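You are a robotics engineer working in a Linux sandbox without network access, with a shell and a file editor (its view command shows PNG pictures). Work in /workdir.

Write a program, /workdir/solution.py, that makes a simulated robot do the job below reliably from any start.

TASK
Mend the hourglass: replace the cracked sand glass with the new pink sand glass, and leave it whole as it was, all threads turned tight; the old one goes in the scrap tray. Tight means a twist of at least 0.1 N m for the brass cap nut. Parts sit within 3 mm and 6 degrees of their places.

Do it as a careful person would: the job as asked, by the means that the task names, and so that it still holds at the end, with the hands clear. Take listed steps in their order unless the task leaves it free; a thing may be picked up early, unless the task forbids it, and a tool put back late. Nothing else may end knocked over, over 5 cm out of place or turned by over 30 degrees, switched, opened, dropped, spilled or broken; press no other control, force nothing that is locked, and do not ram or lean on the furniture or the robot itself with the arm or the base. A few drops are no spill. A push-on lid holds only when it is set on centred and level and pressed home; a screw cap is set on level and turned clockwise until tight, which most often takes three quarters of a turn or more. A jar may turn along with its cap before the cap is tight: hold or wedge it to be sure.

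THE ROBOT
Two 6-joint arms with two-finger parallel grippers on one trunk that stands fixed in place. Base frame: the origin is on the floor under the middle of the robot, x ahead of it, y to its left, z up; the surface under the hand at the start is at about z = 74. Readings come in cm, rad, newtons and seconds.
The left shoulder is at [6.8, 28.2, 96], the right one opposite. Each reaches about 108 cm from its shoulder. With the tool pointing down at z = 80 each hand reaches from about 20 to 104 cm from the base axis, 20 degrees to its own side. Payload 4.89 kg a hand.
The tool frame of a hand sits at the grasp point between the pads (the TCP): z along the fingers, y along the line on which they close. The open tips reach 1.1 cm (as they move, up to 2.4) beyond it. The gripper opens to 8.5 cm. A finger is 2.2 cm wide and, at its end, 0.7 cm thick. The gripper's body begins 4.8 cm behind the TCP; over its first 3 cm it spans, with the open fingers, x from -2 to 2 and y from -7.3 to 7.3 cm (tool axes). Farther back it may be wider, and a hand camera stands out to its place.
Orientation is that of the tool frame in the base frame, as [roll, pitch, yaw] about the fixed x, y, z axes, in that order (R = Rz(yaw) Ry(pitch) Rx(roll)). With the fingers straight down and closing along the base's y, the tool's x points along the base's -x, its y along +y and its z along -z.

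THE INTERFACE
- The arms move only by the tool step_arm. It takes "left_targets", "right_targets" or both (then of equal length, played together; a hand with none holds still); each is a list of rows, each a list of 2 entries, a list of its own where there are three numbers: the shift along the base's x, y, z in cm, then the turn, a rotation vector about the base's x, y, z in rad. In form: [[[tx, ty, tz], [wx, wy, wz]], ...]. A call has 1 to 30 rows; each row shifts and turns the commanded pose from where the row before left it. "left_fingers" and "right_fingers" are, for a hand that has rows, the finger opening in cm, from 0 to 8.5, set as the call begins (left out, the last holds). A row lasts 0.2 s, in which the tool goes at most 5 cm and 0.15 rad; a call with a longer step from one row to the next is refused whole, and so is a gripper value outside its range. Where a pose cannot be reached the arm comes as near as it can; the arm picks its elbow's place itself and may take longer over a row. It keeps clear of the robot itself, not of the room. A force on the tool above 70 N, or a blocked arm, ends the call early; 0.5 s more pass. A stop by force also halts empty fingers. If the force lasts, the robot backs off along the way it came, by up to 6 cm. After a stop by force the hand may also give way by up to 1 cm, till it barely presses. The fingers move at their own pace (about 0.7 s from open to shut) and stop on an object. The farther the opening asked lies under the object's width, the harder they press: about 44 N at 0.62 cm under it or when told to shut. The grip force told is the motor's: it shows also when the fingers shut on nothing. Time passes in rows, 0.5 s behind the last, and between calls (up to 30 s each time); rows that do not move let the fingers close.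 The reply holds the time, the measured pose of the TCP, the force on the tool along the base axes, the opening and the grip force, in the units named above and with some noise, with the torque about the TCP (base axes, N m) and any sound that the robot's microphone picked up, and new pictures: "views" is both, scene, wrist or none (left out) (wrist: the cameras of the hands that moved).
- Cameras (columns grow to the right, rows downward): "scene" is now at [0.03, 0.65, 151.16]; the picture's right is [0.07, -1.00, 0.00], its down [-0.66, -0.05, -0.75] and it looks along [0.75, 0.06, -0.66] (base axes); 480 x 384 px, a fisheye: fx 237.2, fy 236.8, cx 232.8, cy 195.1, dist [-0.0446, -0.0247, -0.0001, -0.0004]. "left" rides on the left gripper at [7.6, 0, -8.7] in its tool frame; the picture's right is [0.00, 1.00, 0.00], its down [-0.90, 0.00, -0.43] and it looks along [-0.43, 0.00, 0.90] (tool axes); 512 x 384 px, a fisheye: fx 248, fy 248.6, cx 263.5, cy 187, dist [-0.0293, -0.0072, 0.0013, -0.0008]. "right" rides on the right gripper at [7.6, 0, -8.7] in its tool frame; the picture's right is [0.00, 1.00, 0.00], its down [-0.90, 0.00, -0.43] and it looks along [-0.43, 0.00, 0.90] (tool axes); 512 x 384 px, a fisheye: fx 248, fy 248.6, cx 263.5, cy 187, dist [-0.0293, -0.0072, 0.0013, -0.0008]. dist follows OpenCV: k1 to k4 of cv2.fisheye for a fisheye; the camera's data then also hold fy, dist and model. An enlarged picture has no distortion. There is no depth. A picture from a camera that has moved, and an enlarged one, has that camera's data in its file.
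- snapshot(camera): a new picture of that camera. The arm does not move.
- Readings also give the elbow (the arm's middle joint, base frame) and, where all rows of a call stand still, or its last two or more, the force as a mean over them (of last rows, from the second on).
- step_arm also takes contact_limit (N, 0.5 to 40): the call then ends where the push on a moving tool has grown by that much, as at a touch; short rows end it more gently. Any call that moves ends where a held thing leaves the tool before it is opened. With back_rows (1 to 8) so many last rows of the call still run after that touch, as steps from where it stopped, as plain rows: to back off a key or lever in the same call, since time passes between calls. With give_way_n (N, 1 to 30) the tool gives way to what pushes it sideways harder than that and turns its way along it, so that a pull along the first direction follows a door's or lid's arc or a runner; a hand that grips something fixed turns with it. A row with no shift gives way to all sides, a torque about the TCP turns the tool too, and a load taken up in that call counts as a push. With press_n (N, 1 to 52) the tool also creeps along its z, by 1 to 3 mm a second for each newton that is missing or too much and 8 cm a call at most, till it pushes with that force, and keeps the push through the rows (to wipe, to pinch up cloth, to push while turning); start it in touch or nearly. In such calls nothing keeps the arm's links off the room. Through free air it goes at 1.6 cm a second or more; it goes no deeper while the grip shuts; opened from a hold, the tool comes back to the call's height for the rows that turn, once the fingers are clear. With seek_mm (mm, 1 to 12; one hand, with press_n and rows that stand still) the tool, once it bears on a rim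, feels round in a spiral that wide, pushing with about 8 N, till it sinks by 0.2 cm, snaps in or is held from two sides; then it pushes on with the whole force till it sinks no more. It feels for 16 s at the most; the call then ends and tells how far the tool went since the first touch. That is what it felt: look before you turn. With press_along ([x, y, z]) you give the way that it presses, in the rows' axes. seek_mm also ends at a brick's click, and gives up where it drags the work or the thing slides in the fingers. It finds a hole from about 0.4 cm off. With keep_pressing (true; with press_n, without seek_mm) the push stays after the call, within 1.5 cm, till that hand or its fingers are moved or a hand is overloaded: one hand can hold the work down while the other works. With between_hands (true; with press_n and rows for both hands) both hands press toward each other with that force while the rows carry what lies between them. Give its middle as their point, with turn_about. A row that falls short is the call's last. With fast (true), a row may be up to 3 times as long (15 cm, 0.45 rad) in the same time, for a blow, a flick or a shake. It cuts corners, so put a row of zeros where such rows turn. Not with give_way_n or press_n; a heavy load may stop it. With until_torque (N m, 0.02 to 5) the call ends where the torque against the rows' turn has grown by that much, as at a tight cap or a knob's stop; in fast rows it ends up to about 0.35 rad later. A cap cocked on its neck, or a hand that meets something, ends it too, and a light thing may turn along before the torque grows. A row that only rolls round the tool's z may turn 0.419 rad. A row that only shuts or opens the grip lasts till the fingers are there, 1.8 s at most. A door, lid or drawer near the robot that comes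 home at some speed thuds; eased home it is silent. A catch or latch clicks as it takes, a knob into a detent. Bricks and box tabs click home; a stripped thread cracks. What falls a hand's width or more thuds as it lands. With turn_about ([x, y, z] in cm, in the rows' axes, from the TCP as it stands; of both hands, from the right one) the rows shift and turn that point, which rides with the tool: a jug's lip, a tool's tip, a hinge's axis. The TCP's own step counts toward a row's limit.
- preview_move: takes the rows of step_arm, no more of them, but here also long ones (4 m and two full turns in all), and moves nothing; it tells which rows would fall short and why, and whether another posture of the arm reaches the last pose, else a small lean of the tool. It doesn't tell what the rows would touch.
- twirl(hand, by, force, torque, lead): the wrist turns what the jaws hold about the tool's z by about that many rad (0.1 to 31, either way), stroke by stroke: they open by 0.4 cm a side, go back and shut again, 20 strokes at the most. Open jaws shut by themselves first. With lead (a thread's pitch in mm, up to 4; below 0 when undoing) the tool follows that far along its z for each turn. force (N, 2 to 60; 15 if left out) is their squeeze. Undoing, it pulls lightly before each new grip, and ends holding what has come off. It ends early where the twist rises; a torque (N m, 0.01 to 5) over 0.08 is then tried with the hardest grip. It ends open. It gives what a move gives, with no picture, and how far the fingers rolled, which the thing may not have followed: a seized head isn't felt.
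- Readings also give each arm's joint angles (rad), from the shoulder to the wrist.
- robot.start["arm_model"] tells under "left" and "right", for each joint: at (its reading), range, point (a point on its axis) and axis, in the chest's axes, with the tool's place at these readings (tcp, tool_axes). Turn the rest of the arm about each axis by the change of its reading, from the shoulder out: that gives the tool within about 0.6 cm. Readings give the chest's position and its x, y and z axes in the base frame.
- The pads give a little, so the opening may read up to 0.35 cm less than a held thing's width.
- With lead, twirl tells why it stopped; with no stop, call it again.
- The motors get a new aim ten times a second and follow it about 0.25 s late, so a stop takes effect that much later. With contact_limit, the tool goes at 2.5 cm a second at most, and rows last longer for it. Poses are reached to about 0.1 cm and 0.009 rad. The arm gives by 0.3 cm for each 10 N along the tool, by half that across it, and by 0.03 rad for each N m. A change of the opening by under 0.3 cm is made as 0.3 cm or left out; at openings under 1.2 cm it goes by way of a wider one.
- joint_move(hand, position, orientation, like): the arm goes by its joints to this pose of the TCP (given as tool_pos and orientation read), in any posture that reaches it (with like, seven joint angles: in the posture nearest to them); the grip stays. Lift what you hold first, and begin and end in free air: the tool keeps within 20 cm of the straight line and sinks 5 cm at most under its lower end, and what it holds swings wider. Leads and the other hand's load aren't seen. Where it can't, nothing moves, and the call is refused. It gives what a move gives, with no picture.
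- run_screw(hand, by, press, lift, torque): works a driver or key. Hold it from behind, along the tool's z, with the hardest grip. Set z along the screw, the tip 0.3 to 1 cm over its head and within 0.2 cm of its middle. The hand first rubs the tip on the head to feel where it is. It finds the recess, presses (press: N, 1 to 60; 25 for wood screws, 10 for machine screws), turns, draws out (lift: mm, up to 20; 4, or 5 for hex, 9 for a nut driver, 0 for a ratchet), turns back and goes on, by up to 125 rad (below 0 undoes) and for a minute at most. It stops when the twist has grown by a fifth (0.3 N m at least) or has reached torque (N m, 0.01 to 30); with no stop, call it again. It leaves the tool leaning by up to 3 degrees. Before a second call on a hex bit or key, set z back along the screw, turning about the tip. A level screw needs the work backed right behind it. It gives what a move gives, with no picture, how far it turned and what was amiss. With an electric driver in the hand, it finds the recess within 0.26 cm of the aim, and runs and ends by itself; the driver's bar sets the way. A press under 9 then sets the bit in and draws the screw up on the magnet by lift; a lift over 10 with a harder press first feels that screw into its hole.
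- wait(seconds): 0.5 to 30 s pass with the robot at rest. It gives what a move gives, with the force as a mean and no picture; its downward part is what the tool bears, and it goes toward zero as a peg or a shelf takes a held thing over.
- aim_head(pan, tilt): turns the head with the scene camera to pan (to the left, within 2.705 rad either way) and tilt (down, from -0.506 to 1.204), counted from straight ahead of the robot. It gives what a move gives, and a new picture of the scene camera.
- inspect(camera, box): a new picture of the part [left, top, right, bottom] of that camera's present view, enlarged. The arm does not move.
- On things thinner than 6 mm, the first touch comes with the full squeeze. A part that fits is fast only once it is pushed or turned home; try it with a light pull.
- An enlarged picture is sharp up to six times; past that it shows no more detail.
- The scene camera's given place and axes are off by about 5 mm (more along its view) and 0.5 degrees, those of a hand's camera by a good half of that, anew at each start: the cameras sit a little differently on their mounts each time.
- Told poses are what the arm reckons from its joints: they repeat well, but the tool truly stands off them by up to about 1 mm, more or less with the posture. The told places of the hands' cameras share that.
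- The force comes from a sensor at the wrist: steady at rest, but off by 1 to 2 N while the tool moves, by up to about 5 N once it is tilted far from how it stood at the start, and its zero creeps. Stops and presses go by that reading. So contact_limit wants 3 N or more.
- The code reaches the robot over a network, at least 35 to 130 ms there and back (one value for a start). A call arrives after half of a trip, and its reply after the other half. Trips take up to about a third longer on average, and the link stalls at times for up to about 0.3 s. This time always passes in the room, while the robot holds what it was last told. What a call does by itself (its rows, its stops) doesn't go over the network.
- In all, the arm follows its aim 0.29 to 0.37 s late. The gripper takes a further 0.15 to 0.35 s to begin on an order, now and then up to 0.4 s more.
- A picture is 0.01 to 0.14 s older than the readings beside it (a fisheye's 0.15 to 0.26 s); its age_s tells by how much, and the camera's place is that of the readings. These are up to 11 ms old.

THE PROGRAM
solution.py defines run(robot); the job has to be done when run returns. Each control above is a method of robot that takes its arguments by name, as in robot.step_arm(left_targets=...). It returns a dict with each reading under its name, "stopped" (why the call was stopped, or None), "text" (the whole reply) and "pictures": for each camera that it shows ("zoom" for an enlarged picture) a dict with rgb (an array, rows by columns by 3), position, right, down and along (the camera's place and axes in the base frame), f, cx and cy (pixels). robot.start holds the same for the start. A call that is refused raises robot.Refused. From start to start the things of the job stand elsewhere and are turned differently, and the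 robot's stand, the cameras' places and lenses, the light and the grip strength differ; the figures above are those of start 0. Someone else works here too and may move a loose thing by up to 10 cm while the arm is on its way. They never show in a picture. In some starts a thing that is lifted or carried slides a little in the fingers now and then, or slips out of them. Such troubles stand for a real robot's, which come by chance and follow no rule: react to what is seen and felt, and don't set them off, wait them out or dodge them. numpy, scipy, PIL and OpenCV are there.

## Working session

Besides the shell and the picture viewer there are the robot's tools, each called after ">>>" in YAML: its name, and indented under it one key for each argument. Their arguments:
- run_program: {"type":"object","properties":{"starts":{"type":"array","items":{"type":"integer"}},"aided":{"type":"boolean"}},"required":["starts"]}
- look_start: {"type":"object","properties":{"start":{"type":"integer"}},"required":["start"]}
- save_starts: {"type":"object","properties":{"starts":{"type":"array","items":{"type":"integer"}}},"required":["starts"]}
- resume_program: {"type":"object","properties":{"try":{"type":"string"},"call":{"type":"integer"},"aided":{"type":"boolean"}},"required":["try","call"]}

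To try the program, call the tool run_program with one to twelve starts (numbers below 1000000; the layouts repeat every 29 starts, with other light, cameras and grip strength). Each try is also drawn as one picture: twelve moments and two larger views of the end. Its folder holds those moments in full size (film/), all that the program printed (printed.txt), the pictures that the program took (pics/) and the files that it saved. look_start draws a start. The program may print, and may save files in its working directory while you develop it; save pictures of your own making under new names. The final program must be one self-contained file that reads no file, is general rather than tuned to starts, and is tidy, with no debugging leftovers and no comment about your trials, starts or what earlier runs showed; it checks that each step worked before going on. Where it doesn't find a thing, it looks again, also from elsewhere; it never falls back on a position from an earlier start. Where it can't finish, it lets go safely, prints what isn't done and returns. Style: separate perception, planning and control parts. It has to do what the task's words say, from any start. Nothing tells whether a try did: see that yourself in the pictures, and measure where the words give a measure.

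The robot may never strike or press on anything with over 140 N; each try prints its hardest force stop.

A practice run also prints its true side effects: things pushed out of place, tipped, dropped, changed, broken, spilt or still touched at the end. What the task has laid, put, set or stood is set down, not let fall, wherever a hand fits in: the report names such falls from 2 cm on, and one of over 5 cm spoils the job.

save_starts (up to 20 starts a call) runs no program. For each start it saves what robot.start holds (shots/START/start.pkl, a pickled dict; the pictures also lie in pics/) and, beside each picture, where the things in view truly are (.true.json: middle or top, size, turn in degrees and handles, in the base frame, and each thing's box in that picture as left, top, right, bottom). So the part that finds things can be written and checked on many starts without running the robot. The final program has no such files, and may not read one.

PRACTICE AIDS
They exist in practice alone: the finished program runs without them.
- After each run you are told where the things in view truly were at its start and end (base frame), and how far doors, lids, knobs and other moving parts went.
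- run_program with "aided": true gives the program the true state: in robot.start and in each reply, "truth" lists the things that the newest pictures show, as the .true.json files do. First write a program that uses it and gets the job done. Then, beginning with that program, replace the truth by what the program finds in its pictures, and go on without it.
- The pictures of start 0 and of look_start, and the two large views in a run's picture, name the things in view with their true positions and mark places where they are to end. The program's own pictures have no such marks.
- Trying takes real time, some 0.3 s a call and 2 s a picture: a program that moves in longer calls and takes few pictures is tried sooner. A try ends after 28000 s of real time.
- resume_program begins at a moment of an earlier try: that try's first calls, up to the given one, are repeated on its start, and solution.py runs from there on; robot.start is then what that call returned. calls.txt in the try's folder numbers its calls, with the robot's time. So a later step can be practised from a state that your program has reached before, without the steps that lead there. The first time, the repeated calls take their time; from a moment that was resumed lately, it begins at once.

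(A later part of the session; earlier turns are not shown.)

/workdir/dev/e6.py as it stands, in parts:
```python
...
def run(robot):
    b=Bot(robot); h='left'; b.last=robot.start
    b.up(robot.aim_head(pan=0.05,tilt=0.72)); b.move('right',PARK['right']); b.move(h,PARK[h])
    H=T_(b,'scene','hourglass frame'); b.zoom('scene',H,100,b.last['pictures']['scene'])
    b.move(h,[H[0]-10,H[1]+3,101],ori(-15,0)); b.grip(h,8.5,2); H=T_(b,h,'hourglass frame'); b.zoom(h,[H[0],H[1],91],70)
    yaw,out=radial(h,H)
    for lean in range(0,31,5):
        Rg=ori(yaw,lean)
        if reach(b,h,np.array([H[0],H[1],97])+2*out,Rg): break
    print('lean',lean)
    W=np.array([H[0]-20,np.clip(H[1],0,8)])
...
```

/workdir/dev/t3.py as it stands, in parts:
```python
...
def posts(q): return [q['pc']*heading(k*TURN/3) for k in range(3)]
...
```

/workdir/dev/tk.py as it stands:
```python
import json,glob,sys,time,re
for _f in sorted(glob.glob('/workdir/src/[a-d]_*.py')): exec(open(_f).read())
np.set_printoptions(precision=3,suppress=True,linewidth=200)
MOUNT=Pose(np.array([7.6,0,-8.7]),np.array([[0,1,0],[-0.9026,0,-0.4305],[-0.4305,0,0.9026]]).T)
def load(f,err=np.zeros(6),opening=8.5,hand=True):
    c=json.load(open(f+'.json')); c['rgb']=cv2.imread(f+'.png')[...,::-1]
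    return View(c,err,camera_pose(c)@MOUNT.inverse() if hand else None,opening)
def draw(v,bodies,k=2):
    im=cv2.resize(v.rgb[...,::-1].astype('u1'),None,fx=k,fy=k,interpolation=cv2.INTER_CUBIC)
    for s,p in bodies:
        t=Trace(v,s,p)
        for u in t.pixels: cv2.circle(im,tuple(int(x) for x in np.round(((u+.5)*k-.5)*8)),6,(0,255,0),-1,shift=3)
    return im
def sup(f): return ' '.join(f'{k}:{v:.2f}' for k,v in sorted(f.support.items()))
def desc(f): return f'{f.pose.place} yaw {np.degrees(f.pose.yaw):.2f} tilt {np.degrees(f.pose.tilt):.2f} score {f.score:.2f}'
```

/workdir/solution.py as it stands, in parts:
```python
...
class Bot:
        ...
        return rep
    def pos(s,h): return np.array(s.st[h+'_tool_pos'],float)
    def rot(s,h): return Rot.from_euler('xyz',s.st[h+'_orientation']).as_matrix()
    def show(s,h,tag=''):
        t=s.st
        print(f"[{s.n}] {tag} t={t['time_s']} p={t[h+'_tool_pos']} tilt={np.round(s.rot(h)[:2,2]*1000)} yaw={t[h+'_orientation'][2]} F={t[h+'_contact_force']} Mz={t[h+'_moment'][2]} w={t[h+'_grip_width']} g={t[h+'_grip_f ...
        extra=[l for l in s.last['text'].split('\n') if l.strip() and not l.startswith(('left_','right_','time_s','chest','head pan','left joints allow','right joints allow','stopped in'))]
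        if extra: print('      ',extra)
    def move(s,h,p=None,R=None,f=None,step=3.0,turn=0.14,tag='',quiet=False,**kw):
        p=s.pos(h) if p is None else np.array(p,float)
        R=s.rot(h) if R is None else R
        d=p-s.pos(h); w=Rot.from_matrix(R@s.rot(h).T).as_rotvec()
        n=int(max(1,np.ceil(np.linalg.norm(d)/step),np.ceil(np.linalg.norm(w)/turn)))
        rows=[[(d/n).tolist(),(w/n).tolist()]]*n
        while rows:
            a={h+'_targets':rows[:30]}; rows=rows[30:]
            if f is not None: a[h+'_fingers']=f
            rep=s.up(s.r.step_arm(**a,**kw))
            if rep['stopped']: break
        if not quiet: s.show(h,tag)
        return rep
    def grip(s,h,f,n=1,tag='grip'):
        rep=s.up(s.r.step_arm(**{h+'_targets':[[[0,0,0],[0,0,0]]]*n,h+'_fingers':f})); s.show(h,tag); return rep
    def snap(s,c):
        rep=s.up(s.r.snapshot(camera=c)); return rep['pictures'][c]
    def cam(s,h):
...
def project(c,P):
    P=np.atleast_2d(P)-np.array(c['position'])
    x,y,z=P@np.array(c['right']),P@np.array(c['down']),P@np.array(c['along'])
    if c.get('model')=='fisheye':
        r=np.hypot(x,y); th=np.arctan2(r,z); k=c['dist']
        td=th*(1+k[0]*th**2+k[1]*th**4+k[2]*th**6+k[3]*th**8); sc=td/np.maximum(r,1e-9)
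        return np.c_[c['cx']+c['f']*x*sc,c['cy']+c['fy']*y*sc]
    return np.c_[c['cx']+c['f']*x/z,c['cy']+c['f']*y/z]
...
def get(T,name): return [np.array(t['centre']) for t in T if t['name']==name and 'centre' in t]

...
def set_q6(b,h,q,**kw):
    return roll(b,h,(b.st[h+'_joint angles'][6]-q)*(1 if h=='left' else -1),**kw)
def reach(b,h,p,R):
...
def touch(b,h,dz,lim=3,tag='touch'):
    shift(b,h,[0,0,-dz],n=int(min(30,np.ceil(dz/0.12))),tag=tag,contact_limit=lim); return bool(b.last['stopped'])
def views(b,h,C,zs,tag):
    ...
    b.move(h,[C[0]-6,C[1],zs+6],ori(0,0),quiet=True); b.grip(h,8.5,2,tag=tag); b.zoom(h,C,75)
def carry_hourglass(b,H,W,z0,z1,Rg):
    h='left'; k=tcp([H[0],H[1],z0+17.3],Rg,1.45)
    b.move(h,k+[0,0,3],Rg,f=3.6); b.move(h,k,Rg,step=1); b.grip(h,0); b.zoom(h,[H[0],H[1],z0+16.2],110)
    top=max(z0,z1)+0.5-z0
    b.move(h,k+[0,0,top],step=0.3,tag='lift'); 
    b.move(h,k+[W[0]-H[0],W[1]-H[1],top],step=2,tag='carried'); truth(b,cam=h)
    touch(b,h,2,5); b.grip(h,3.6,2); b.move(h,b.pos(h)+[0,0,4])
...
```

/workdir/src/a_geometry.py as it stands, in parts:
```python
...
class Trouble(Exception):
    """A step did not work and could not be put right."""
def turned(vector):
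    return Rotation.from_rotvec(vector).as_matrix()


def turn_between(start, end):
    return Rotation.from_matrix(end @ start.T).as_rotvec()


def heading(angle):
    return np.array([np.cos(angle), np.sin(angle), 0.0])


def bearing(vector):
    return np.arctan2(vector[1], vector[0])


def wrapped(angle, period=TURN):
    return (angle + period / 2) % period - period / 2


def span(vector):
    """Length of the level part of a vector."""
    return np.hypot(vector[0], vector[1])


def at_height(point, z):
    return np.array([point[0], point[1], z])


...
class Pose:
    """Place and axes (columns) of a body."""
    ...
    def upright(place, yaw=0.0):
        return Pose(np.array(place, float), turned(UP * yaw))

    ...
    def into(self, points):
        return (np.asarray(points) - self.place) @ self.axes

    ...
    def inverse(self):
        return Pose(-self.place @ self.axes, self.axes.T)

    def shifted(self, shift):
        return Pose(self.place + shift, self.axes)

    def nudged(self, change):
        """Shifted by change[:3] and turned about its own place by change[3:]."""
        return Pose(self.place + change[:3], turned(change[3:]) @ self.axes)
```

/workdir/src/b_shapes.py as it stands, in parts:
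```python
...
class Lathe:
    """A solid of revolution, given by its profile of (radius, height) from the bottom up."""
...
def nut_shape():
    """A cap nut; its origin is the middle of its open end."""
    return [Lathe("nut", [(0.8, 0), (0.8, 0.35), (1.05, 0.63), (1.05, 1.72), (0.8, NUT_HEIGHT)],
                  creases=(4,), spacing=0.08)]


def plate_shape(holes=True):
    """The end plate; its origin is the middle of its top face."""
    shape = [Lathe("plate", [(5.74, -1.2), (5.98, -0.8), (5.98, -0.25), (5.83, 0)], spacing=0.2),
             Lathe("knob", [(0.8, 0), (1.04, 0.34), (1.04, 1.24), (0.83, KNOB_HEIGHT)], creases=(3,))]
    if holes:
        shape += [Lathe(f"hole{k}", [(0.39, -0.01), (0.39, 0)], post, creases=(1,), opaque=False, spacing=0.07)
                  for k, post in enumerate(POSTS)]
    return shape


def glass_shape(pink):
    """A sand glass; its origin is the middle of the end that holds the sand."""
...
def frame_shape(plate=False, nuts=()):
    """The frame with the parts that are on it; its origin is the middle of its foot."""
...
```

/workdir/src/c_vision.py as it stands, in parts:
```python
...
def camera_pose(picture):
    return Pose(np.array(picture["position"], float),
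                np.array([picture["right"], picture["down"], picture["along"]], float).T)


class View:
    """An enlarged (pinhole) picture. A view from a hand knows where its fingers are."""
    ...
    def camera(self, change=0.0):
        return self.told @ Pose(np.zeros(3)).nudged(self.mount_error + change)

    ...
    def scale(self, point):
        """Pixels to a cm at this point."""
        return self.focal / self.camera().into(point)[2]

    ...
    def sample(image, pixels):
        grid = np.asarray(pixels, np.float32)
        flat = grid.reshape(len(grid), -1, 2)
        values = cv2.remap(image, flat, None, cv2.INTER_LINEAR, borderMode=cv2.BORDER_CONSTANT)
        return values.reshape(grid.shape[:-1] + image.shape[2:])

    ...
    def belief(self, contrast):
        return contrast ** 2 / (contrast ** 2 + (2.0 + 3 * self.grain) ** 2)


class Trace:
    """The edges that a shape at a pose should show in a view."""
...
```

```bash
cd /workdir; cat > src/d_finding.py <<'E'


# ---------------------------------------------------------------------------
# Perception: finding the parts
# ---------------------------------------------------------------------------

STANDING = np.array([1.0, 1.0, 0.04, 0.002, 0.002, 0.1])
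LOOSE = np.array([0.5, 0.5, 0.5, 0.1, 0.1, 0.15])
MOUNT_DOUBT = np.array([0.3, 0.3, 0.3, 0.006, 0.006, 0.006])
TRAY_SIZE = (12.0, 18.0)


@dataclass(eq=False)
class Part:
    """A thing of the job: how it looks, and where it was last seen."""
    name: str
    shape: list
    tint: tuple = None      # colour of a patch on it, the patch's height, its least and greatest area
    pose: Pose = None

    @property
    def heights(self):
        ends = [lathe.at[2] + lathe.profile[k, 1] for lathe in self.shape for k in (0, -1)]
        return min(ends), max(ends)

    @property
    def radius(self):
        return max(span(lathe.at) + lathe.profile[:, 0].max() for lathe in self.shape)

    @property
    def round_pieces(self):
        return [lathe for lathe in self.shape if span(lathe.at) == 0]

    @property
    def is_round(self):
        return len(self.round_pieces) == len(self.shape)

    def hull(self, pose):
        """Points round its two ends."""
        return pose.out([self.radius * heading(angle) + UP * z
                         for z in self.heights for angle in np.arange(12) * TURN / 12])


def tinted(view, tint):
    """Mask of the pixels of a colour, judged against the white of the table."""
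    rgb = cv2.GaussianBlur(view.rgb, (0, 0), 1.0) + 1
    high, low = rgb.max(axis=2), rgb.min(axis=2)
    pale = (high - low < 0.2 * high) & (high > 100) & (high < 252)
    rgb /= np.median(rgb[pale], axis=0) if pale.mean() > 0.02 else 180
    red, green, blue = np.moveaxis(rgb, 2, 0)
    return {"table": (rgb.min(axis=2) > 0.88 * rgb.max(axis=2)) & (green > 0.5),
            "brass": (red > 1.05 * green) & (red < 1.65 * green) & (green > 1.45 * blue) & (red > 0.25),
            "pink": (red > 1.3 * green) & (blue > 1.06 * green) & (red > 1.15 * blue),
            "red": (red > 1.3 * green) & (blue < 1.15 * green) & (blue > 0.8 * green) & (red > 0.4)}[tint]


def ground_plan(view, tint, centre, radius, step):
    """Points of the level plane round a centre, and which of them show a colour."""
    ticks = np.arange(-radius, radius, step)
    points = centre + np.stack([*np.meshgrid(ticks, ticks), np.zeros((len(ticks),) * 2)], axis=-1)
    return points, (view.sample(tinted(view, tint).astype(np.float32), view.project(points)) > 0.5).astype(np.uint8)


def patches(view, tint, centre, radius, step=0.2):
    """Middle, area and (short, long) sides of each patch of a colour on the level of centre, nearest first."""
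    points, mask = ground_plan(view, tint, centre, radius, step)
    mask = cv2.morphologyEx(mask, cv2.MORPH_CLOSE, np.ones((3, 3), np.uint8))
    found = []
    for outline in cv2.findContours(mask, cv2.RETR_EXTERNAL, cv2.CHAIN_APPROX_SIMPLE)[0]:
        middle, sides, _ = cv2.minAreaRect(outline)
        area = cv2.contourArea(cv2.convexHull(outline)) * step ** 2
        found.append((points[0, 0] + step * np.r_[middle, 0], area, np.sort(sides) * step))
    return sorted(found, key=lambda patch: span(patch[0] - centre))


class EdgeMaps:
    """Edges of a view by their direction, spread out so that a coarse grid of poses cannot miss them."""

    def __init__(self, view, spread):
        self.view = view
        angles = np.arange(8) * np.pi / 8
        along_x, along_y = view.slopes
        across = np.array([np.linalg.norm(along_x * np.cos(a) + along_y * np.sin(a), axis=2) for a in angles])
        beliefs = view.belief(0.6 * np.maximum(across - np.roll(across, 4, axis=0), 0))
        beliefs *= across > 0.9 * across.max(axis=0)
        disc = cv2.getStructuringElement(cv2.MORPH_ELLIPSE, (2 * spread + 1,) * 2)
        self.maps = np.array([cv2.GaussianBlur(cv2.dilate(layer.astype(np.float32), disc), (0, 0), spread / 2)
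                              for layer in beliefs])

    def scores(self, shape, pose, shifts):
        trace = Trace(self.view, shape, pose)
        some = slice(None, None, len(trace.points) // 150 + 1)
        normals = trace.normals[some]
        layers = np.round(np.arctan2(normals[:, 1], normals[:, 0]) * 8 / np.pi).astype(int) % 8
        pixels = np.round(self.view.project(pose.out(trace.points[some]) + shifts[:, None])).astype(int)
        inside = np.all((pixels >= 0) & (pixels < self.view.size), axis=-1)
        pixels *= inside[..., None]
        return (self.maps[layers, pixels[..., 1], pixels[..., 0]] * inside).sum(axis=1) / (len(layers) + 15)


def scan(view, part, pose, radius, count):
    """The likeliest few upright poses of a part within a radius of this one."""
    top = pose.place + UP * part.heights[1]
    step = max(radius / 50, 2.5 / view.scale(top))
    maps = EdgeMaps(view, int(0.6 * step * view.scale(top)) + 1)
    ticks = np.arange(-int(radius / step), int(radius / step) + 1) * step
    shifts = np.array([(x, y, 0) for x in ticks for y in ticks if np.hypot(x, y) <= radius])
    tile = 0.25 * np.linalg.norm(top - view.camera().place)
    tiles = np.round(shifts / tile) * tile
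    scores = np.zeros(len(shifts))
    for middle in np.unique(tiles, axis=0):
        own = np.all(tiles == middle, axis=1)
        scores[own] = maps.scores(part.round_pieces, pose.shifted(middle), shifts[own] - middle)
    poses = []
    for _ in range(count):
        best = shifts[np.argmax(scores)]
        scores[np.linalg.norm(shifts - best, axis=1) < 4 * step] = 0
        yaws = [0.0] if part.is_round else np.radians(np.arange(-60, 60, 3))
        turns = [Pose.upright(pose.place + best, pose.yaw + yaw) for yaw in yaws]
        poses.append(max(turns, key=lambda turn: maps.scores(part.shape, turn, np.zeros((1, 3)))[0]))
    return poses, step


def confirmed(fit, part):
    """Whether a fit shows the part: its outline, and what stands at its three posts."""
    if fit.score < 0.33:
        return False
    if part.is_round:
        return fit.support.get(part.shape[-1].name, 0) > 0.3
    at_posts = [max(fit.support.get(f"{piece}{k}", 0) for piece in ("nut", "stud", "hole")) for k in range(3)]
    return sorted(at_posts)[1] > 0.25


def track(view, part, freedom=STANDING, reach=0.35):
    """The part's fit if it is still about where it was."""
    fit = fit_shape([view], part.shape, part.pose, freedom, reach)
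    return fit if confirmed(fit, part) else None


def spot(view, part, centre, radius, levels, freedom=STANDING):
    """The best fit of the part standing on one of these levels within a radius of centre."""
    fits = []
    for level in levels:
        start = Pose.upright(at_height(centre, level - part.heights[0]), part.pose.yaw if part.pose else 0.0)
        areas = [(start, radius, 3)]
        if part.tint:
            tint, height, least, most = part.tint
            areas = [(Pose.upright(middle - UP * height), 1.5, 1)
                     for middle, area, _ in patches(view, tint, start.place + UP * height, radius + 2)
                     if least < area < most][:4]
        for area in areas:
            poses, step = scan(view, part, *area)
            fits += [fit_shape([view], part.shape, pose, freedom, 1.5 * step) for pose in poses]
    fits = [fit for fit in fits if confirmed(fit, part)]
    return max(fits, key=lambda fit: fit.score - 0.01 * span(fit.pose.place - centre), default=None)


def spot_tray(view, centre, radius):
    """Middle of the red scrap tray, at the height of centre."""
    trays = [(np.abs(sides - TRAY_SIZE).max(), middle) for middle, _, sides in patches(view, "red", centre, radius, 0.3)]
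    misfit, middle = min(trays, key=lambda tray: tray[0], default=(np.inf, None))
    return middle if misfit < 4.0 else None


def bare_table(view, centre, radius):
    """Points of the table top, and how far from each the bare table reaches."""
    step = 0.5
    points, mask = ground_plan(view, "table", centre, radius, step)
    mask = cv2.copyMakeBorder(cv2.medianBlur(mask, 3), 1, 1, 1, 1, cv2.BORDER_CONSTANT, value=0)
    return points.reshape(-1, 3), step * cv2.distanceTransform(mask, cv2.DIST_L2, 5)[1:-1, 1:-1].ravel()


def calibrate(views, part, mount_error):
    """Corrects mount_error, which these views of a standing part share. Returns the last fit."""
    pose = part.pose
    for reach in (0.7, 0.3, 0.12):
        fit = fit_shape(views, part.shape, pose, STANDING, reach, MOUNT_DOUBT)
        mount_error += fit.mount_change
        pose = fit.pose
    return fit
E
cat > src/e_planning.py <<'E'


# ---------------------------------------------------------------------------
# Planning
# ---------------------------------------------------------------------------

FINGERS_DOWN = np.diag([-1.0, 1.0, -1.0])
FINGER_REACH = 2.42     # of the nearly shut fingers, beyond the TCP
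FINGER_HALF_WIDTH = 1.1


@dataclass
class Grip:
    """How a part is held."""
    height: float       # of the pads' hold over the part's origin
    beyond: float       # how far that point lies beyond the TCP
    open: float         # opening on the way in and out
    shut: float         # opening asked for to hold it
    width: float        # opening that it then reads


NUT_GRIP = Grip(1.17, 1.58, 3.2, 1.7, 2.05)
PLATE_GRIP = Grip(0.8, 1.8, 3.6, 1.5, 2.0)
WHOLE_GRIP = Grip(PLATE_TOP + 0.8, 1.8, 3.6, 0.0, 1.95)
GLASS_GRIP = Grip(10.1, 1.1, 5.9, 4.4, 4.8)
GLASS_LEAN = np.radians(18)     # keeps the finger links off two posts and the palm off the third


def pointing(yaw=0.0, lean=0.0):
    """Tool axes with the fingers down, leaning so that they point towards the heading yaw."""
    return turned(UP * yaw) @ turned([0, -lean, 0]) @ FINGERS_DOWN


def aligning(vector, goal):
    """The least turn that takes one unit vector to another."""
    axis = np.cross(vector, goal)
    return turned(axis * np.arctan2(np.linalg.norm(axis), vector @ goal) / max(np.linalg.norm(axis), 1e-9))


def levelled(axes):
    return aligning(axes[:, 2], -UP) @ axes


def grasp(pose, grip, axes):
    """Tool pose that takes a part at this pose."""
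    return Pose(pose.out(UP * grip.height) - axes[:, 2] * grip.beyond, axes)


def knob_grasp(pose, grip, yaw, lean):
    """A grasp of the knob in which the lower corners of the fingertips stay off the plate."""
    return grasp(pose, grip, pointing(yaw, lean)).shifted(UP * FINGER_HALF_WIDTH * np.sin(lean))


def between_posts(frame, outward):
    """Tool axes for a glass in the frame: the hand leans over the post on its own arm's side."""
    return pointing(outward + wrapped(frame.yaw + np.pi - outward, TURN / 3), GLASS_LEAN)


def setting(hold, place, axes, yaw=None):
    """Tool pose, near these axes, that stands the held part upright at a place (and its posts at a yaw)."""
    axes = aligning(axes @ hold.axes[:, 2], UP) @ axes
    if yaw is not None:
        axes = turned(UP * wrapped(yaw - bearing(axes @ hold.axes[:, 0]), TURN / 3)) @ axes
    return Pose(place - axes @ hold.place, axes)


def hand_hull(opening):
    """Points on the outside of fingers, gripper, camera and wrist, in the tool frame."""
    tips, links = opening / 2 + 1.0, 4.6 + 0.32 * opening
    rings = [(1.1, tips, FINGER_REACH), (1.1, tips + 0.5, 0), (2.0, (tips + links) / 2 + 0.5, -1.5),
             (2.0, links, -3.5), (3.0, links, -8.0), (4.5, 4.5, -12.0), (5.0, 5.0, -17.0), (15.0, 15.0, -22.0)]
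    points = [(x * a, y * b, z) for x, y, z in rings for a in (-1, 0, 1) for b in (-1, 0, 1)]
    points += [(x, y, z) for x in (5.0, 10.2) for y in (-2.6, 2.6) for z in (-7.0, -12.0)]
    return np.array(points)


def rise_needed(points, start, end, obstacles):
    """How much higher these tool-frame points must go to pass over the (middle, radius, top) obstacles."""
    turn = turn_between(start.axes, end.axes)
    count = int(span(end.place - start.place) + 8 * np.linalg.norm(turn)) + 2
    swept = np.vstack([start.nudged(share * np.r_[end.place - start.place, turn]).out(points)
                       for share in np.linspace(0, 1, count)])
    rises = [top - swept[np.linalg.norm((swept - middle)[:, :2], axis=1) < radius, 2].min(initial=np.inf)
             for middle, radius, top in obstacles]
    return max([0.0, *rises])


def free_spot(table, wish, room, taken):
    """The point of the bare table nearest to a wish with this much room, clear of the (middle, radius) discs."""
    points, bare = table
    good = bare >= room
    for middle, radius in taken:
        good &= np.linalg.norm((points - middle)[:, :2], axis=1) >= radius
    if not good.any():
        raise Trouble("there is no free spot on the table")
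    return points[good][np.argmin(np.linalg.norm((points[good] - wish)[:, :2], axis=1))]
E
cat > src/f_control.py <<'E'


# ---------------------------------------------------------------------------
# Control: the robot's head and hands
# ---------------------------------------------------------------------------

OPEN = 8.5
STILL = [[0.0, 0.0, 0.0], [0.0, 0.0, 0.0]]


class Slip(Trouble):
    """A part was missed by the fingers or has left them."""


class Link:
    """Passes calls to the robot and keeps its newest readings."""

    def __init__(self, robot):
        self.robot, self.readings, self.at_rest = robot, dict(robot.start), True

    def call(self, control, **arguments):
        reply = getattr(self.robot, control)(**arguments)
        self.readings.update(reply)
        self.at_rest = control not in ("step_arm", "aim_head")
        return reply

    def enlarge(self, camera, lens, pose, points):
        """An enlarged picture of the part of a fisheye camera's view that holds these points."""
        if not self.at_rest:
            self.call("wait", seconds=0.5)
        local = pose.into(points)
        off_axis = np.maximum(np.linalg.norm(local[:, :2], axis=1), 1e-6)
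        angle = np.minimum(np.arctan2(off_axis, local[:, 2]), 0.9)
        angle *= np.polyval([*lens.get("dist", [])[::-1], 1], angle ** 2)
        pixels = [lens["cx"], lens["cy"]] + lens["f"] * local[:, :2] * (angle / off_axis)[:, None]
        size = np.array(np.shape(lens["rgb"])[1::-1]) - 1
        half = np.clip(np.ptp(pixels, axis=0).max() / 2 + 8, 45, size.min() / 2)
        middle = np.clip((pixels.min(axis=0) + pixels.max(axis=0)) / 2, half, size - half)
        box = [int(value) for value in (*(middle - half), *(middle + half))]
        return self.call("inspect", camera=camera, box=box)["pictures"]["zoom"]


class Head:
    def __init__(self, link):
        self.link, self.lens = link, link.readings["pictures"]["scene"]

    def look(self, centre, radius):
        """Turns to a point and returns a view of the level disc round it."""
        sight = centre - camera_pose(self.lens).place
        self.lens = self.link.call("aim_head", pan=float(bearing(sight)),
                                   tilt=float(np.arctan2(-sight[2], span(sight))))["pictures"]["scene"]
        rim = [centre + radius * heading(angle) for angle in np.arange(8) * TURN / 8]
        return View(self.link.enlarge("scene", self.lens, camera_pose(self.lens), rim), np.zeros(6))


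class Hand:
    def __init__(self, link, name):
        self.link, self.name = link, name
        self.lens = link.readings["pictures"][name]
        self.mount = self.pose.inverse() @ camera_pose(self.lens)
        self.mount_error = np.zeros(6)
        model = link.readings["arm_model"][name]
        self.root = np.array(model["point"][0]) + link.readings["chest position"]
        self.wrist_sense = np.sign(np.dot(model["axis"][-1], self.pose.axes[:, 2]))
        self.part, self.grip, self.hold = None, None, None

    def reading(self, what):
        return self.link.readings[f"{self.name}_{what}"]

    @property
    def pose(self):
        return Pose(np.array(self.reading("tool_pos"), float),
                    Rotation.from_euler("xyz", self.reading("orientation")).as_matrix())

    @property
    def opening(self):
        return self.reading("grip_width")

    def outward(self, point):
        return bearing(point - self.root)

    def look(self, points):
        picture = self.link.enlarge(self.name, self.lens, self.pose @ self.mount, points)
        return View(picture, self.mount_error, camera_pose(picture) @ self.mount.inverse(), self.opening)

    def reaches(self, goal):
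        row = [(goal.place - self.pose.place).tolist(), turn_between(self.pose.axes, goal.axes).tolist()]
        return "fall short" not in self.link.robot.preview_move(**{f"{self.name}_targets": [row]})["text"]

    def play(self, rows, fingers=None, **limits):
        """Runs rows. Returns whether one of the limits ended them; any other stop is trouble."""
        for first in range(0, len(rows), 30):
            arguments = {f"{self.name}_targets": np.array(rows[first:first + 30], float).tolist(), **limits}
            if fingers is not None:
                arguments[f"{self.name}_fingers"] = float(fingers)
            stop = self.link.call("step_arm", **arguments)["stopped"]
            if self.part and fingers is None and not self.is_holding(self.grip):
                part, self.part = self.part, None
                raise Slip(f"the {part.name} left the fingers")
            if stop and limits and ("changed by" in stop or "torque grew" in stop):
                return True
            if stop:
                raise Trouble(f"the {self.name} arm was stopped: {stop}")
        return False

    def is_holding(self, grip):
        return abs(self.opening - grip.width) < 0.45 and self.reading("grip_force") > 3

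    def set_fingers(self, opening):
        self.play([STILL], opening)

    def go(self, goal, pace=3.0, fingers=None, touch=None):
        """Goes straight to a pose, pace cm in a row. Returns whether it met a force of touch on the way."""
        shift, turn = goal.place - self.pose.place, turn_between(self.pose.axes, goal.axes)
        count = int(max(np.linalg.norm(shift) / pace, np.linalg.norm(turn) / 0.14)) + 1
        limits = {"contact_limit": touch} if touch else {}
        return self.play([[shift / count, turn / count]] * count, fingers, **limits)

    def rise(self, height, pace=1.0, touch=None):
        return self.go(self.pose.shifted(UP * height), pace, touch=touch)

    def settle(self, goal, point=np.zeros(3), within=0.06):
        """Corrects the pose until a point of the tool frame is where the goal puts it."""
        for _ in range(3):
            if span(goal.out(point) - self.pose.out(point)) < within and abs(goal.place[2] - self.pose.place[2]) < 0.15:
                break
            self.go(goal, 0.5)

    def swing(self, angle, rise=0.0, pace=0.41, about=None, **limits):
        """Turns clockwise, seen from above, about the vertical through the TCP or another point."""
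        count = int(abs(angle) / (pace if about is None else min(pace, 0.14))) + 1
        arm = np.zeros(3) if about is None else self.pose.place - about
        path = np.array([turned(-UP * angle * k / count) @ arm for k in range(count + 1)])
        return self.play([[step + UP * rise / count, -UP * angle / count] for step in np.diff(path, axis=0)], **limits)

    def wind(self, roll):
        """Rolls the wrist to this angle, clockwise from the middle of its range."""
        self.swing(roll - self.wrist_sense * self.reading("joint angles")[-1])

    def twist(self):
        """Torque with which the fingers, at rest, turn something clockwise."""
        return self.reading("moment")[2]
E
cat > src/g_job.py <<'E'


# ---------------------------------------------------------------------------
# The job
# ---------------------------------------------------------------------------

TABLE_MIDDLE = np.array([76.0, 0.0, 74.0])
TABLE_RADIUS = 42.0
REST = {"left": Pose(np.array([46.0, 38.0, 110.0]), FINGERS_DOWN),
        "right": Pose(np.array([46.0, -38.0, 110.0]), FINGERS_DOWN)}
FREE_HEIGHT = 25.0      # over the table: there the empty hand passes over everything
WORK_REACH = 74.0       # from each arm's root: there a hand stands upright over all three nuts
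PITCH = 0.1
THREAD = 6 * TURN
STROKE = 5.6
TIGHT = 0.16            # N m: well over what is asked, and under what turns the frame on the table


class Workshop:
    """What is known of the things on the table, and the skills that handle them."""

    def __init__(self, robot):
        self.link = Link(robot)
        self.head, self.left, self.right = Head(self.link), Hand(self.link, "left"), Hand(self.link, "right")
        self.frame = Part("hourglass", frame_shape(True, (0, 1, 2)))
        self.plate = Part("end plate", plate_shape())
        self.nuts = [Part("cap nut", nut_shape(), ("brass", 1.2, 1.0, 12.0)) for _ in POSTS]
        self.old_glass = Part("cracked glass", glass_shape(pink=False))
        self.new_glass = Part("pink glass", glass_shape(pink=True), ("pink", 2.5, 5.0, 45.0))
        self.plate_on, self.nuts_on = True, {0, 1, 2}
        self.standing = [self.frame]
        self.table_level, self.board_level = TABLE_MIDDLE[2], None
        self.table = self.tray = None

    # Moving about

    def obstacles(self, but=None):
        found = [(part.pose.place, part.radius + 1.5, part.hull(part.pose)[:, 2].max() + 0.6)
                 for part in self.standing if part is not but]
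        return found + [(self.tray, 12.5, self.tray[2] + 2.5)]

    def travel(self, hand, goal, fingers=None):
        """Up, across and down to a pose: high with an empty hand, no higher than needed with a part."""
        level = max(hand.pose.place[2], goal.place[2])
        if not hand.part and span(goal.place - hand.pose.place) > 3:
            level = max(level, self.table_level + FREE_HEIGHT)
        start, end = (Pose(at_height(pose.place, level), pose.axes) for pose in (hand.pose, goal))
        points = hand_hull(max(hand.opening, fingers or 0))
        if hand.part:
            points = np.vstack([points, hand.part.hull(hand.hold)])
        lift = UP * rise_needed(points, start, end, self.obstacles())
        pace = 2.0 if hand.part else 4.0
        if level + lift[2] > hand.pose.place[2] + 0.3:
            hand.go(start.shifted(lift), pace)
        hand.go(end.shifted(lift), pace, fingers)
        if level + lift[2] > goal.place[2] + 0.3 and hand.go(goal, 1.0, touch=6):
            raise Trouble("something is in the hand's way")

    def withdraw(self, hand):
        if np.linalg.norm(hand.pose.place - REST[hand.name].place) > 1:
            self.travel(hand, REST[hand.name])

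    def first_in_reach(self, hand, poses):
        """The first of these tool poses that the arm takes with some reach to spare."""
        for pose in poses:
            if hand.reaches(pose.shifted(2.0 * heading(hand.outward(pose.place)))):
                return pose
        raise Trouble("a part is out of reach")

    # Looking

    def view_of(self, hand, part, margin=0.5):
        points = part.hull(part.pose)
        view = hand.look(np.vstack([points + margin * heading(k * TURN / 4) for k in range(4)]))
        view.blockers = [(other.shape, other.pose) for other in self.standing if other is not part]
        if hand.part and hand.part is not part:
            solid = [Lathe("held", lathe.profile[1:-1], lathe.at) for lathe in hand.part.round_pieces]
            view.blockers.append((solid, view.tool @ hand.hold))
        return view

    def levels(self):
        return [self.table_level, self.board_level]

    def measure(self, hand, part):
        """Updates the part's pose from where the hand is now. Returns whether the part was there."""
        view = self.view_of(hand, part)
        fit = track(view, part) or spot(view, part, part.pose.place, 3.0, [part.pose.place[2] + part.heights[0]])
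        if fit:
            part.pose = fit.pose
        return fit is not None

    def search(self, hand, part):
        """Looks for a part that has been moved: with the hand's camera from high up, then with the head."""
        last = part.pose.place
        for side in (0.0, 0.9, -0.9):
            yaw = hand.outward(last) + side
            over = Pose(at_height(last, self.table_level + 36) - 9 * heading(yaw), pointing(yaw))
            if hand.part or not hand.reaches(over):
                continue
            self.travel(hand, over, OPEN)
            view = hand.look([last + 24 * heading(k * TURN / 8) for k in range(8)])
            fit = spot(view, part, last, 14.0, self.levels())
            if fit:
                part.pose = fit.pose
                return
        self.withdraw(hand)
        view = self.head.look(TABLE_MIDDLE, TABLE_RADIUS)
        fit = spot(view, part, last, 30.0, self.levels(), STANDING + [0, 0, 0.3, 0, 0, 0])
        if not fit:
            raise Trouble(f"the {part.name} is nowhere to be seen")
        part.pose = fit.pose

    def find(self, hand, part, vantage, fingers=None):
        """Brings the hand to vantage(pose of the part) and measures the part from there."""
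        for _ in range(5):
            self.travel(hand, vantage(part.pose), fingers)
            before = part.pose.place
            if not self.measure(hand, part):
                self.search(hand, part)
            elif span(part.pose.place - before) < 1.5:
                return
        raise Trouble(f"the {part.name} cannot be made out")

    def over_frame(self, pose):
        return Pose(pose.place + UP * 24.0, FINGERS_DOWN)

    def calibrate(self, hand):
        """Learns how the hand's camera really sits, from views all round the frame."""
        self.find(hand, self.frame, self.over_frame, OPEN)
        views = []
        for roll in (-2.1, 0.0, 2.1):
            hand.wind(roll)
            views.append(self.view_of(hand, self.frame, 1.0))
        hand.wind(0.0)
        hand.go(Pose(self.frame.pose.place + [-6.0, 0.0, 30.0], FINGERS_DOWN))
        views.append(self.view_of(hand, self.frame, 1.0))
        fit = calibrate(views, self.frame, hand.mount_error)
        if not confirmed(fit, self.frame):
            raise Trouble(f"the {hand.name} camera could not be calibrated")
        self.frame.pose = fit.pose

    def check_hold(self, hand):
        """Measures how the held part sits in the fingers."""
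        part = hand.part
        part.pose = hand.pose @ hand.hold
        view = self.view_of(hand, part, 1.0)
        view.blockers = []
        fits = [track(view, part, LOOSE, reach) for reach in (0.25, 0.7)]
        fit = max(filter(None, fits), key=lambda fit: fit.score, default=None)
        if not fit:
            raise Trouble(f"the {part.name} cannot be made out in the fingers")
        part.pose, hand.hold = fit.pose, view.tool.inverse() @ fit.pose

    # Taking and setting down

    def close_on(self, hand, part, grip, shut=None):
        hand.set_fingers(grip.shut if shut is None else shut)
        if not hand.is_holding(grip):
            hand.set_fingers(grip.open)
            raise Slip(f"the fingers missed the {part.name}")

    def take(self, hand, part, grip, goal):
        """Goes down over a part to the grasp goal and shuts the fingers on it."""
        hand.go(goal.shifted(UP * min(hand.pose.place[2] - goal.place[2], 4.5)), 2.0, grip.open)
        if hand.go(goal, 0.5, touch=4):
            if hand.pose.place[2] > goal.place[2] + 0.5:
                hand.rise(4.0)
                raise Slip(f"the fingers came down on the {part.name}")
            goal = goal.shifted(UP * (hand.pose.place[2] + 0.2 - goal.place[2]))
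        hand.settle(goal)
        self.close_on(hand, part, grip)
        self.note_taken(hand, part, grip)

    def note_taken(self, hand, part, grip):
        hand.part, hand.grip, hand.hold = part, grip, hand.pose.inverse() @ part.pose
        if part in self.standing:
            self.standing.remove(part)

    def lower(self, hand, goal, force=3.0):
        """Lowers the held part onto the goal until it bears. Returns how far over the goal it does."""
        touched = hand.go(goal.shifted(UP * -0.6), 0.12, touch=force)
        return hand.pose.place[2] - goal.place[2] if touched else -0.6

    def let_go(self, hand, clear=5.0):
        part, hand.part = hand.part, None
        part.pose = hand.pose @ hand.hold
        hand.set_fingers(hand.grip.open)
        hand.rise(clear)

    def set_down(self, hand, place, axes):
        """Stands the held part with its foot at a place and lets go."""
        part = hand.part
        origin = place - UP * part.heights[0]
        self.travel(hand, setting(hand.hold, origin + UP * 1.5, axes))
        self.check_hold(hand)
        goal = setting(hand.hold, origin, axes)
        hand.go(goal.shifted(UP * 0.9), 0.5, touch=4)
        if abs(self.lower(hand, goal)) > 0.5:
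            raise Trouble(f"the {part.name} found no footing")
        self.let_go(hand, 7.0)
        part.pose = Pose.upright(at_height(part.pose.place, origin[2]), part.pose.yaw)
        self.standing.append(part)

    def park(self, hand, wish):
        """Stands the held part on the bare table, where the hand can come at it again."""
        part = hand.part
        taken = [(other.pose.place, other.radius + (11.5 if other.heights[1] > 5 else part.radius + 3.5))
                 for other in self.standing]
        self.set_down(hand, at_height(free_spot(self.table, wish, part.radius + 2.5, taken), self.table_level),
                      hand.pose.axes)
        if not self.measure(hand, part):
            self.search(hand, part)

    def retry(self, step, *arguments):
        """Runs a step again, from a new look, when a part was missed or slipped."""
        for _ in range(4):
            try:
                return step(*arguments)
            except Slip as slip:
                print(f"{slip}; trying again")
        return step(*arguments)


class Mending(Workshop):
    """The steps of the job."""

    def refit(self):
        self.frame.shape = frame_shape(self.plate_on, self.nuts_on)

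    def survey(self):
        for hand in (self.left, self.right):
            hand.go(REST[hand.name], 4.0, OPEN)
        coarse = STANDING + [0, 0, 0.6, 0, 0, 0]
        for shift in ([0, 0, 0], [8, 0, 0], [5, 15, 0], [5, -15, 0]):
            centre = TABLE_MIDDLE + shift
            view = self.head.look(centre, TABLE_RADIUS)
            fits = [spot(view, part, centre, 32.0, [self.table_level + 0.5], coarse)
                    for part in (self.frame, self.new_glass)]
            self.tray = spot_tray(view, centre + UP * 2.5, TABLE_RADIUS)
            if all(fits) and self.tray is not None:
                break
        else:
            raise Trouble("the hourglass, the pink glass and the tray are not all to be seen")
        self.frame.pose, self.new_glass.pose = (fit.pose for fit in fits)
        self.standing.append(self.new_glass)
        self.table = bare_table(view, TABLE_MIDDLE, TABLE_RADIUS)
        self.board_level = self.frame.pose.place[2]

    def choose_work_place(self):
        """A bare spot near the hourglass in easy reach of both arms, whose height a fingertip then feels."""
        points, bare = self.table
        near = np.all([np.linalg.norm((points - hand.root)[:, :2], axis=1) < WORK_REACH + 4
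                       for hand in (self.left, self.right)], axis=0)
        self.work_place = free_spot((points, bare * near), self.frame.pose.place, self.frame.radius + 2.5,
                                    [(self.frame.pose.place, 18.0)])
        hand = self.left
        over = Pose(self.work_place + UP * (FINGER_REACH + 2.0), FINGERS_DOWN)
        self.travel(hand, over, 1.5)
        if not hand.go(over.shifted(UP * -4.0), 0.14, touch=4):
            raise Trouble("the table is not where it should be")
        self.table_level = self.work_place[2] = hand.pose.place[2] - FINGER_REACH
        hand.rise(3.0)

    def knob_hold(self, pose, far):
        """The most upright grasp of the hourglass that also reaches over a far place."""
        yaw = self.left.outward(far)
        there = Pose(at_height(far, self.board_level + 4.0))
        leans = np.radians(np.arange(0, 36, 5))
        choice = self.first_in_reach(self.left, (knob_grasp(there, WHOLE_GRIP, yaw, lean) for lean in leans))
        return knob_grasp(pose, WHOLE_GRIP, yaw, np.arccos(-choice.axes[2, 2]))

    def carry_hourglass(self, goal):
        """Takes the whole hourglass by its knob and carries it, just clear of the board, to a pose."""
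        hand, frame = self.left, self.frame
        far = max(frame.pose.place, goal.place, key=lambda place: span(place - hand.root))
        self.take(hand, frame, WHOLE_GRIP, self.knob_hold(frame.pose, far))
        try:
            level = self.board_level + 0.9
            hand.rise(level - frame.pose.place[2], 0.3)
            self.check_hold(hand)
            if hand.go(setting(hand.hold, at_height(goal.place, level), hand.pose.axes, goal.yaw), 0.5, touch=8):
                raise Trouble("the hourglass met something on its way")
            self.lower(hand, setting(hand.hold, goal.place, hand.pose.axes), 5.0)
            self.let_go(hand, 4.0)
        finally:
            frame.pose = Pose.upright((hand.pose @ hand.hold).place, (hand.pose @ hand.hold).yaw)
            self.standing.append(frame)
        frame.pose.place[2] = goal.place[2]

    def before_frame(self, pose):
        yaw = self.left.outward(pose.place)
        return self.first_in_reach(self.left, (
            Pose(pose.place + UP * 26.0 - back * heading(yaw), pointing(yaw, lean))
            for back, lean in ((3, 0), (7, 0), (11, 0.1), (13, 0.3))))

    def bring_hourglass_near(self):
        hand, frame = self.left, self.frame
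        self.travel(hand, self.before_frame(frame.pose), OPEN)
        view = self.view_of(hand, frame, 2.0)
        fit = spot(view, frame, frame.pose.place, 4.0, [self.board_level], STANDING + [0, 0, 0.6, 0, 0, 0])
        if not fit:
            self.search(hand, frame)
            raise Slip("the hourglass has been moved")
        frame.pose = self.home = fit.pose
        self.board_level = fit.pose.place[2]
        self.carry_hourglass(Pose.upright(self.work_place, frame.pose.yaw))
        self.calibrate(hand)
        self.home = fit_shape([view], frame.shape, self.home, STANDING + [0, 0, 0.6, 0, 0, 0], 0.6).pose
        self.board_level = self.home.place[2]

    def put_hourglass_back(self):
        self.find(self.left, self.frame, self.before_frame, OPEN)
        self.carry_hourglass(self.home)
        self.find(self.left, self.frame, self.before_frame, OPEN)

    # The nuts

    def nut_seat(self, k, frame=None):
        return (frame or self.frame.pose).out(POSTS[k] + UP * PLATE_TOP)

    def over_nut(self, k):
        return lambda frame: grasp(Pose(self.nut_seat(k, frame) + UP * 4.0), NUT_GRIP, FINGERS_DOWN)

    def centre_on(self, nut):
        """With the open fingers round a nut on its stud, looks at it and moves onto its axis."""
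        hand = self.left
        view = self.view_of(hand, nut, 0.6)
        view.blockers = []
        fit = track(view, nut) or spot(view, nut, nut.pose.place, 0.8, [nut.pose.place[2]])
        if not fit:
            hand.rise(4.0)
            hand.wind(0.0)
            raise Slip("the nut is not between the fingers")
        nut.pose = Pose.upright(at_height(fit.pose.place, nut.pose.place[2]))
        goal = grasp(nut.pose, NUT_GRIP, levelled(hand.pose.axes))
        if abs(goal.place[2] - hand.pose.place[2]) > 0.07:
            hand.go(goal, 0.5)
        hand.settle(goal)

    def stroke(self, nut, angle, **options):
        """Turns the gripped nut, following its thread. Returns whether the twist rose."""
        start = self.left.reading("joint angles")[-1]
        stopped = self.left.swing(angle, -PITCH * angle / TURN, **options)
        done = self.left.wrist_sense * (self.left.reading("joint angles")[-1] - start)
        nut.pose = nut.pose.shifted(-UP * PITCH * done / TURN)
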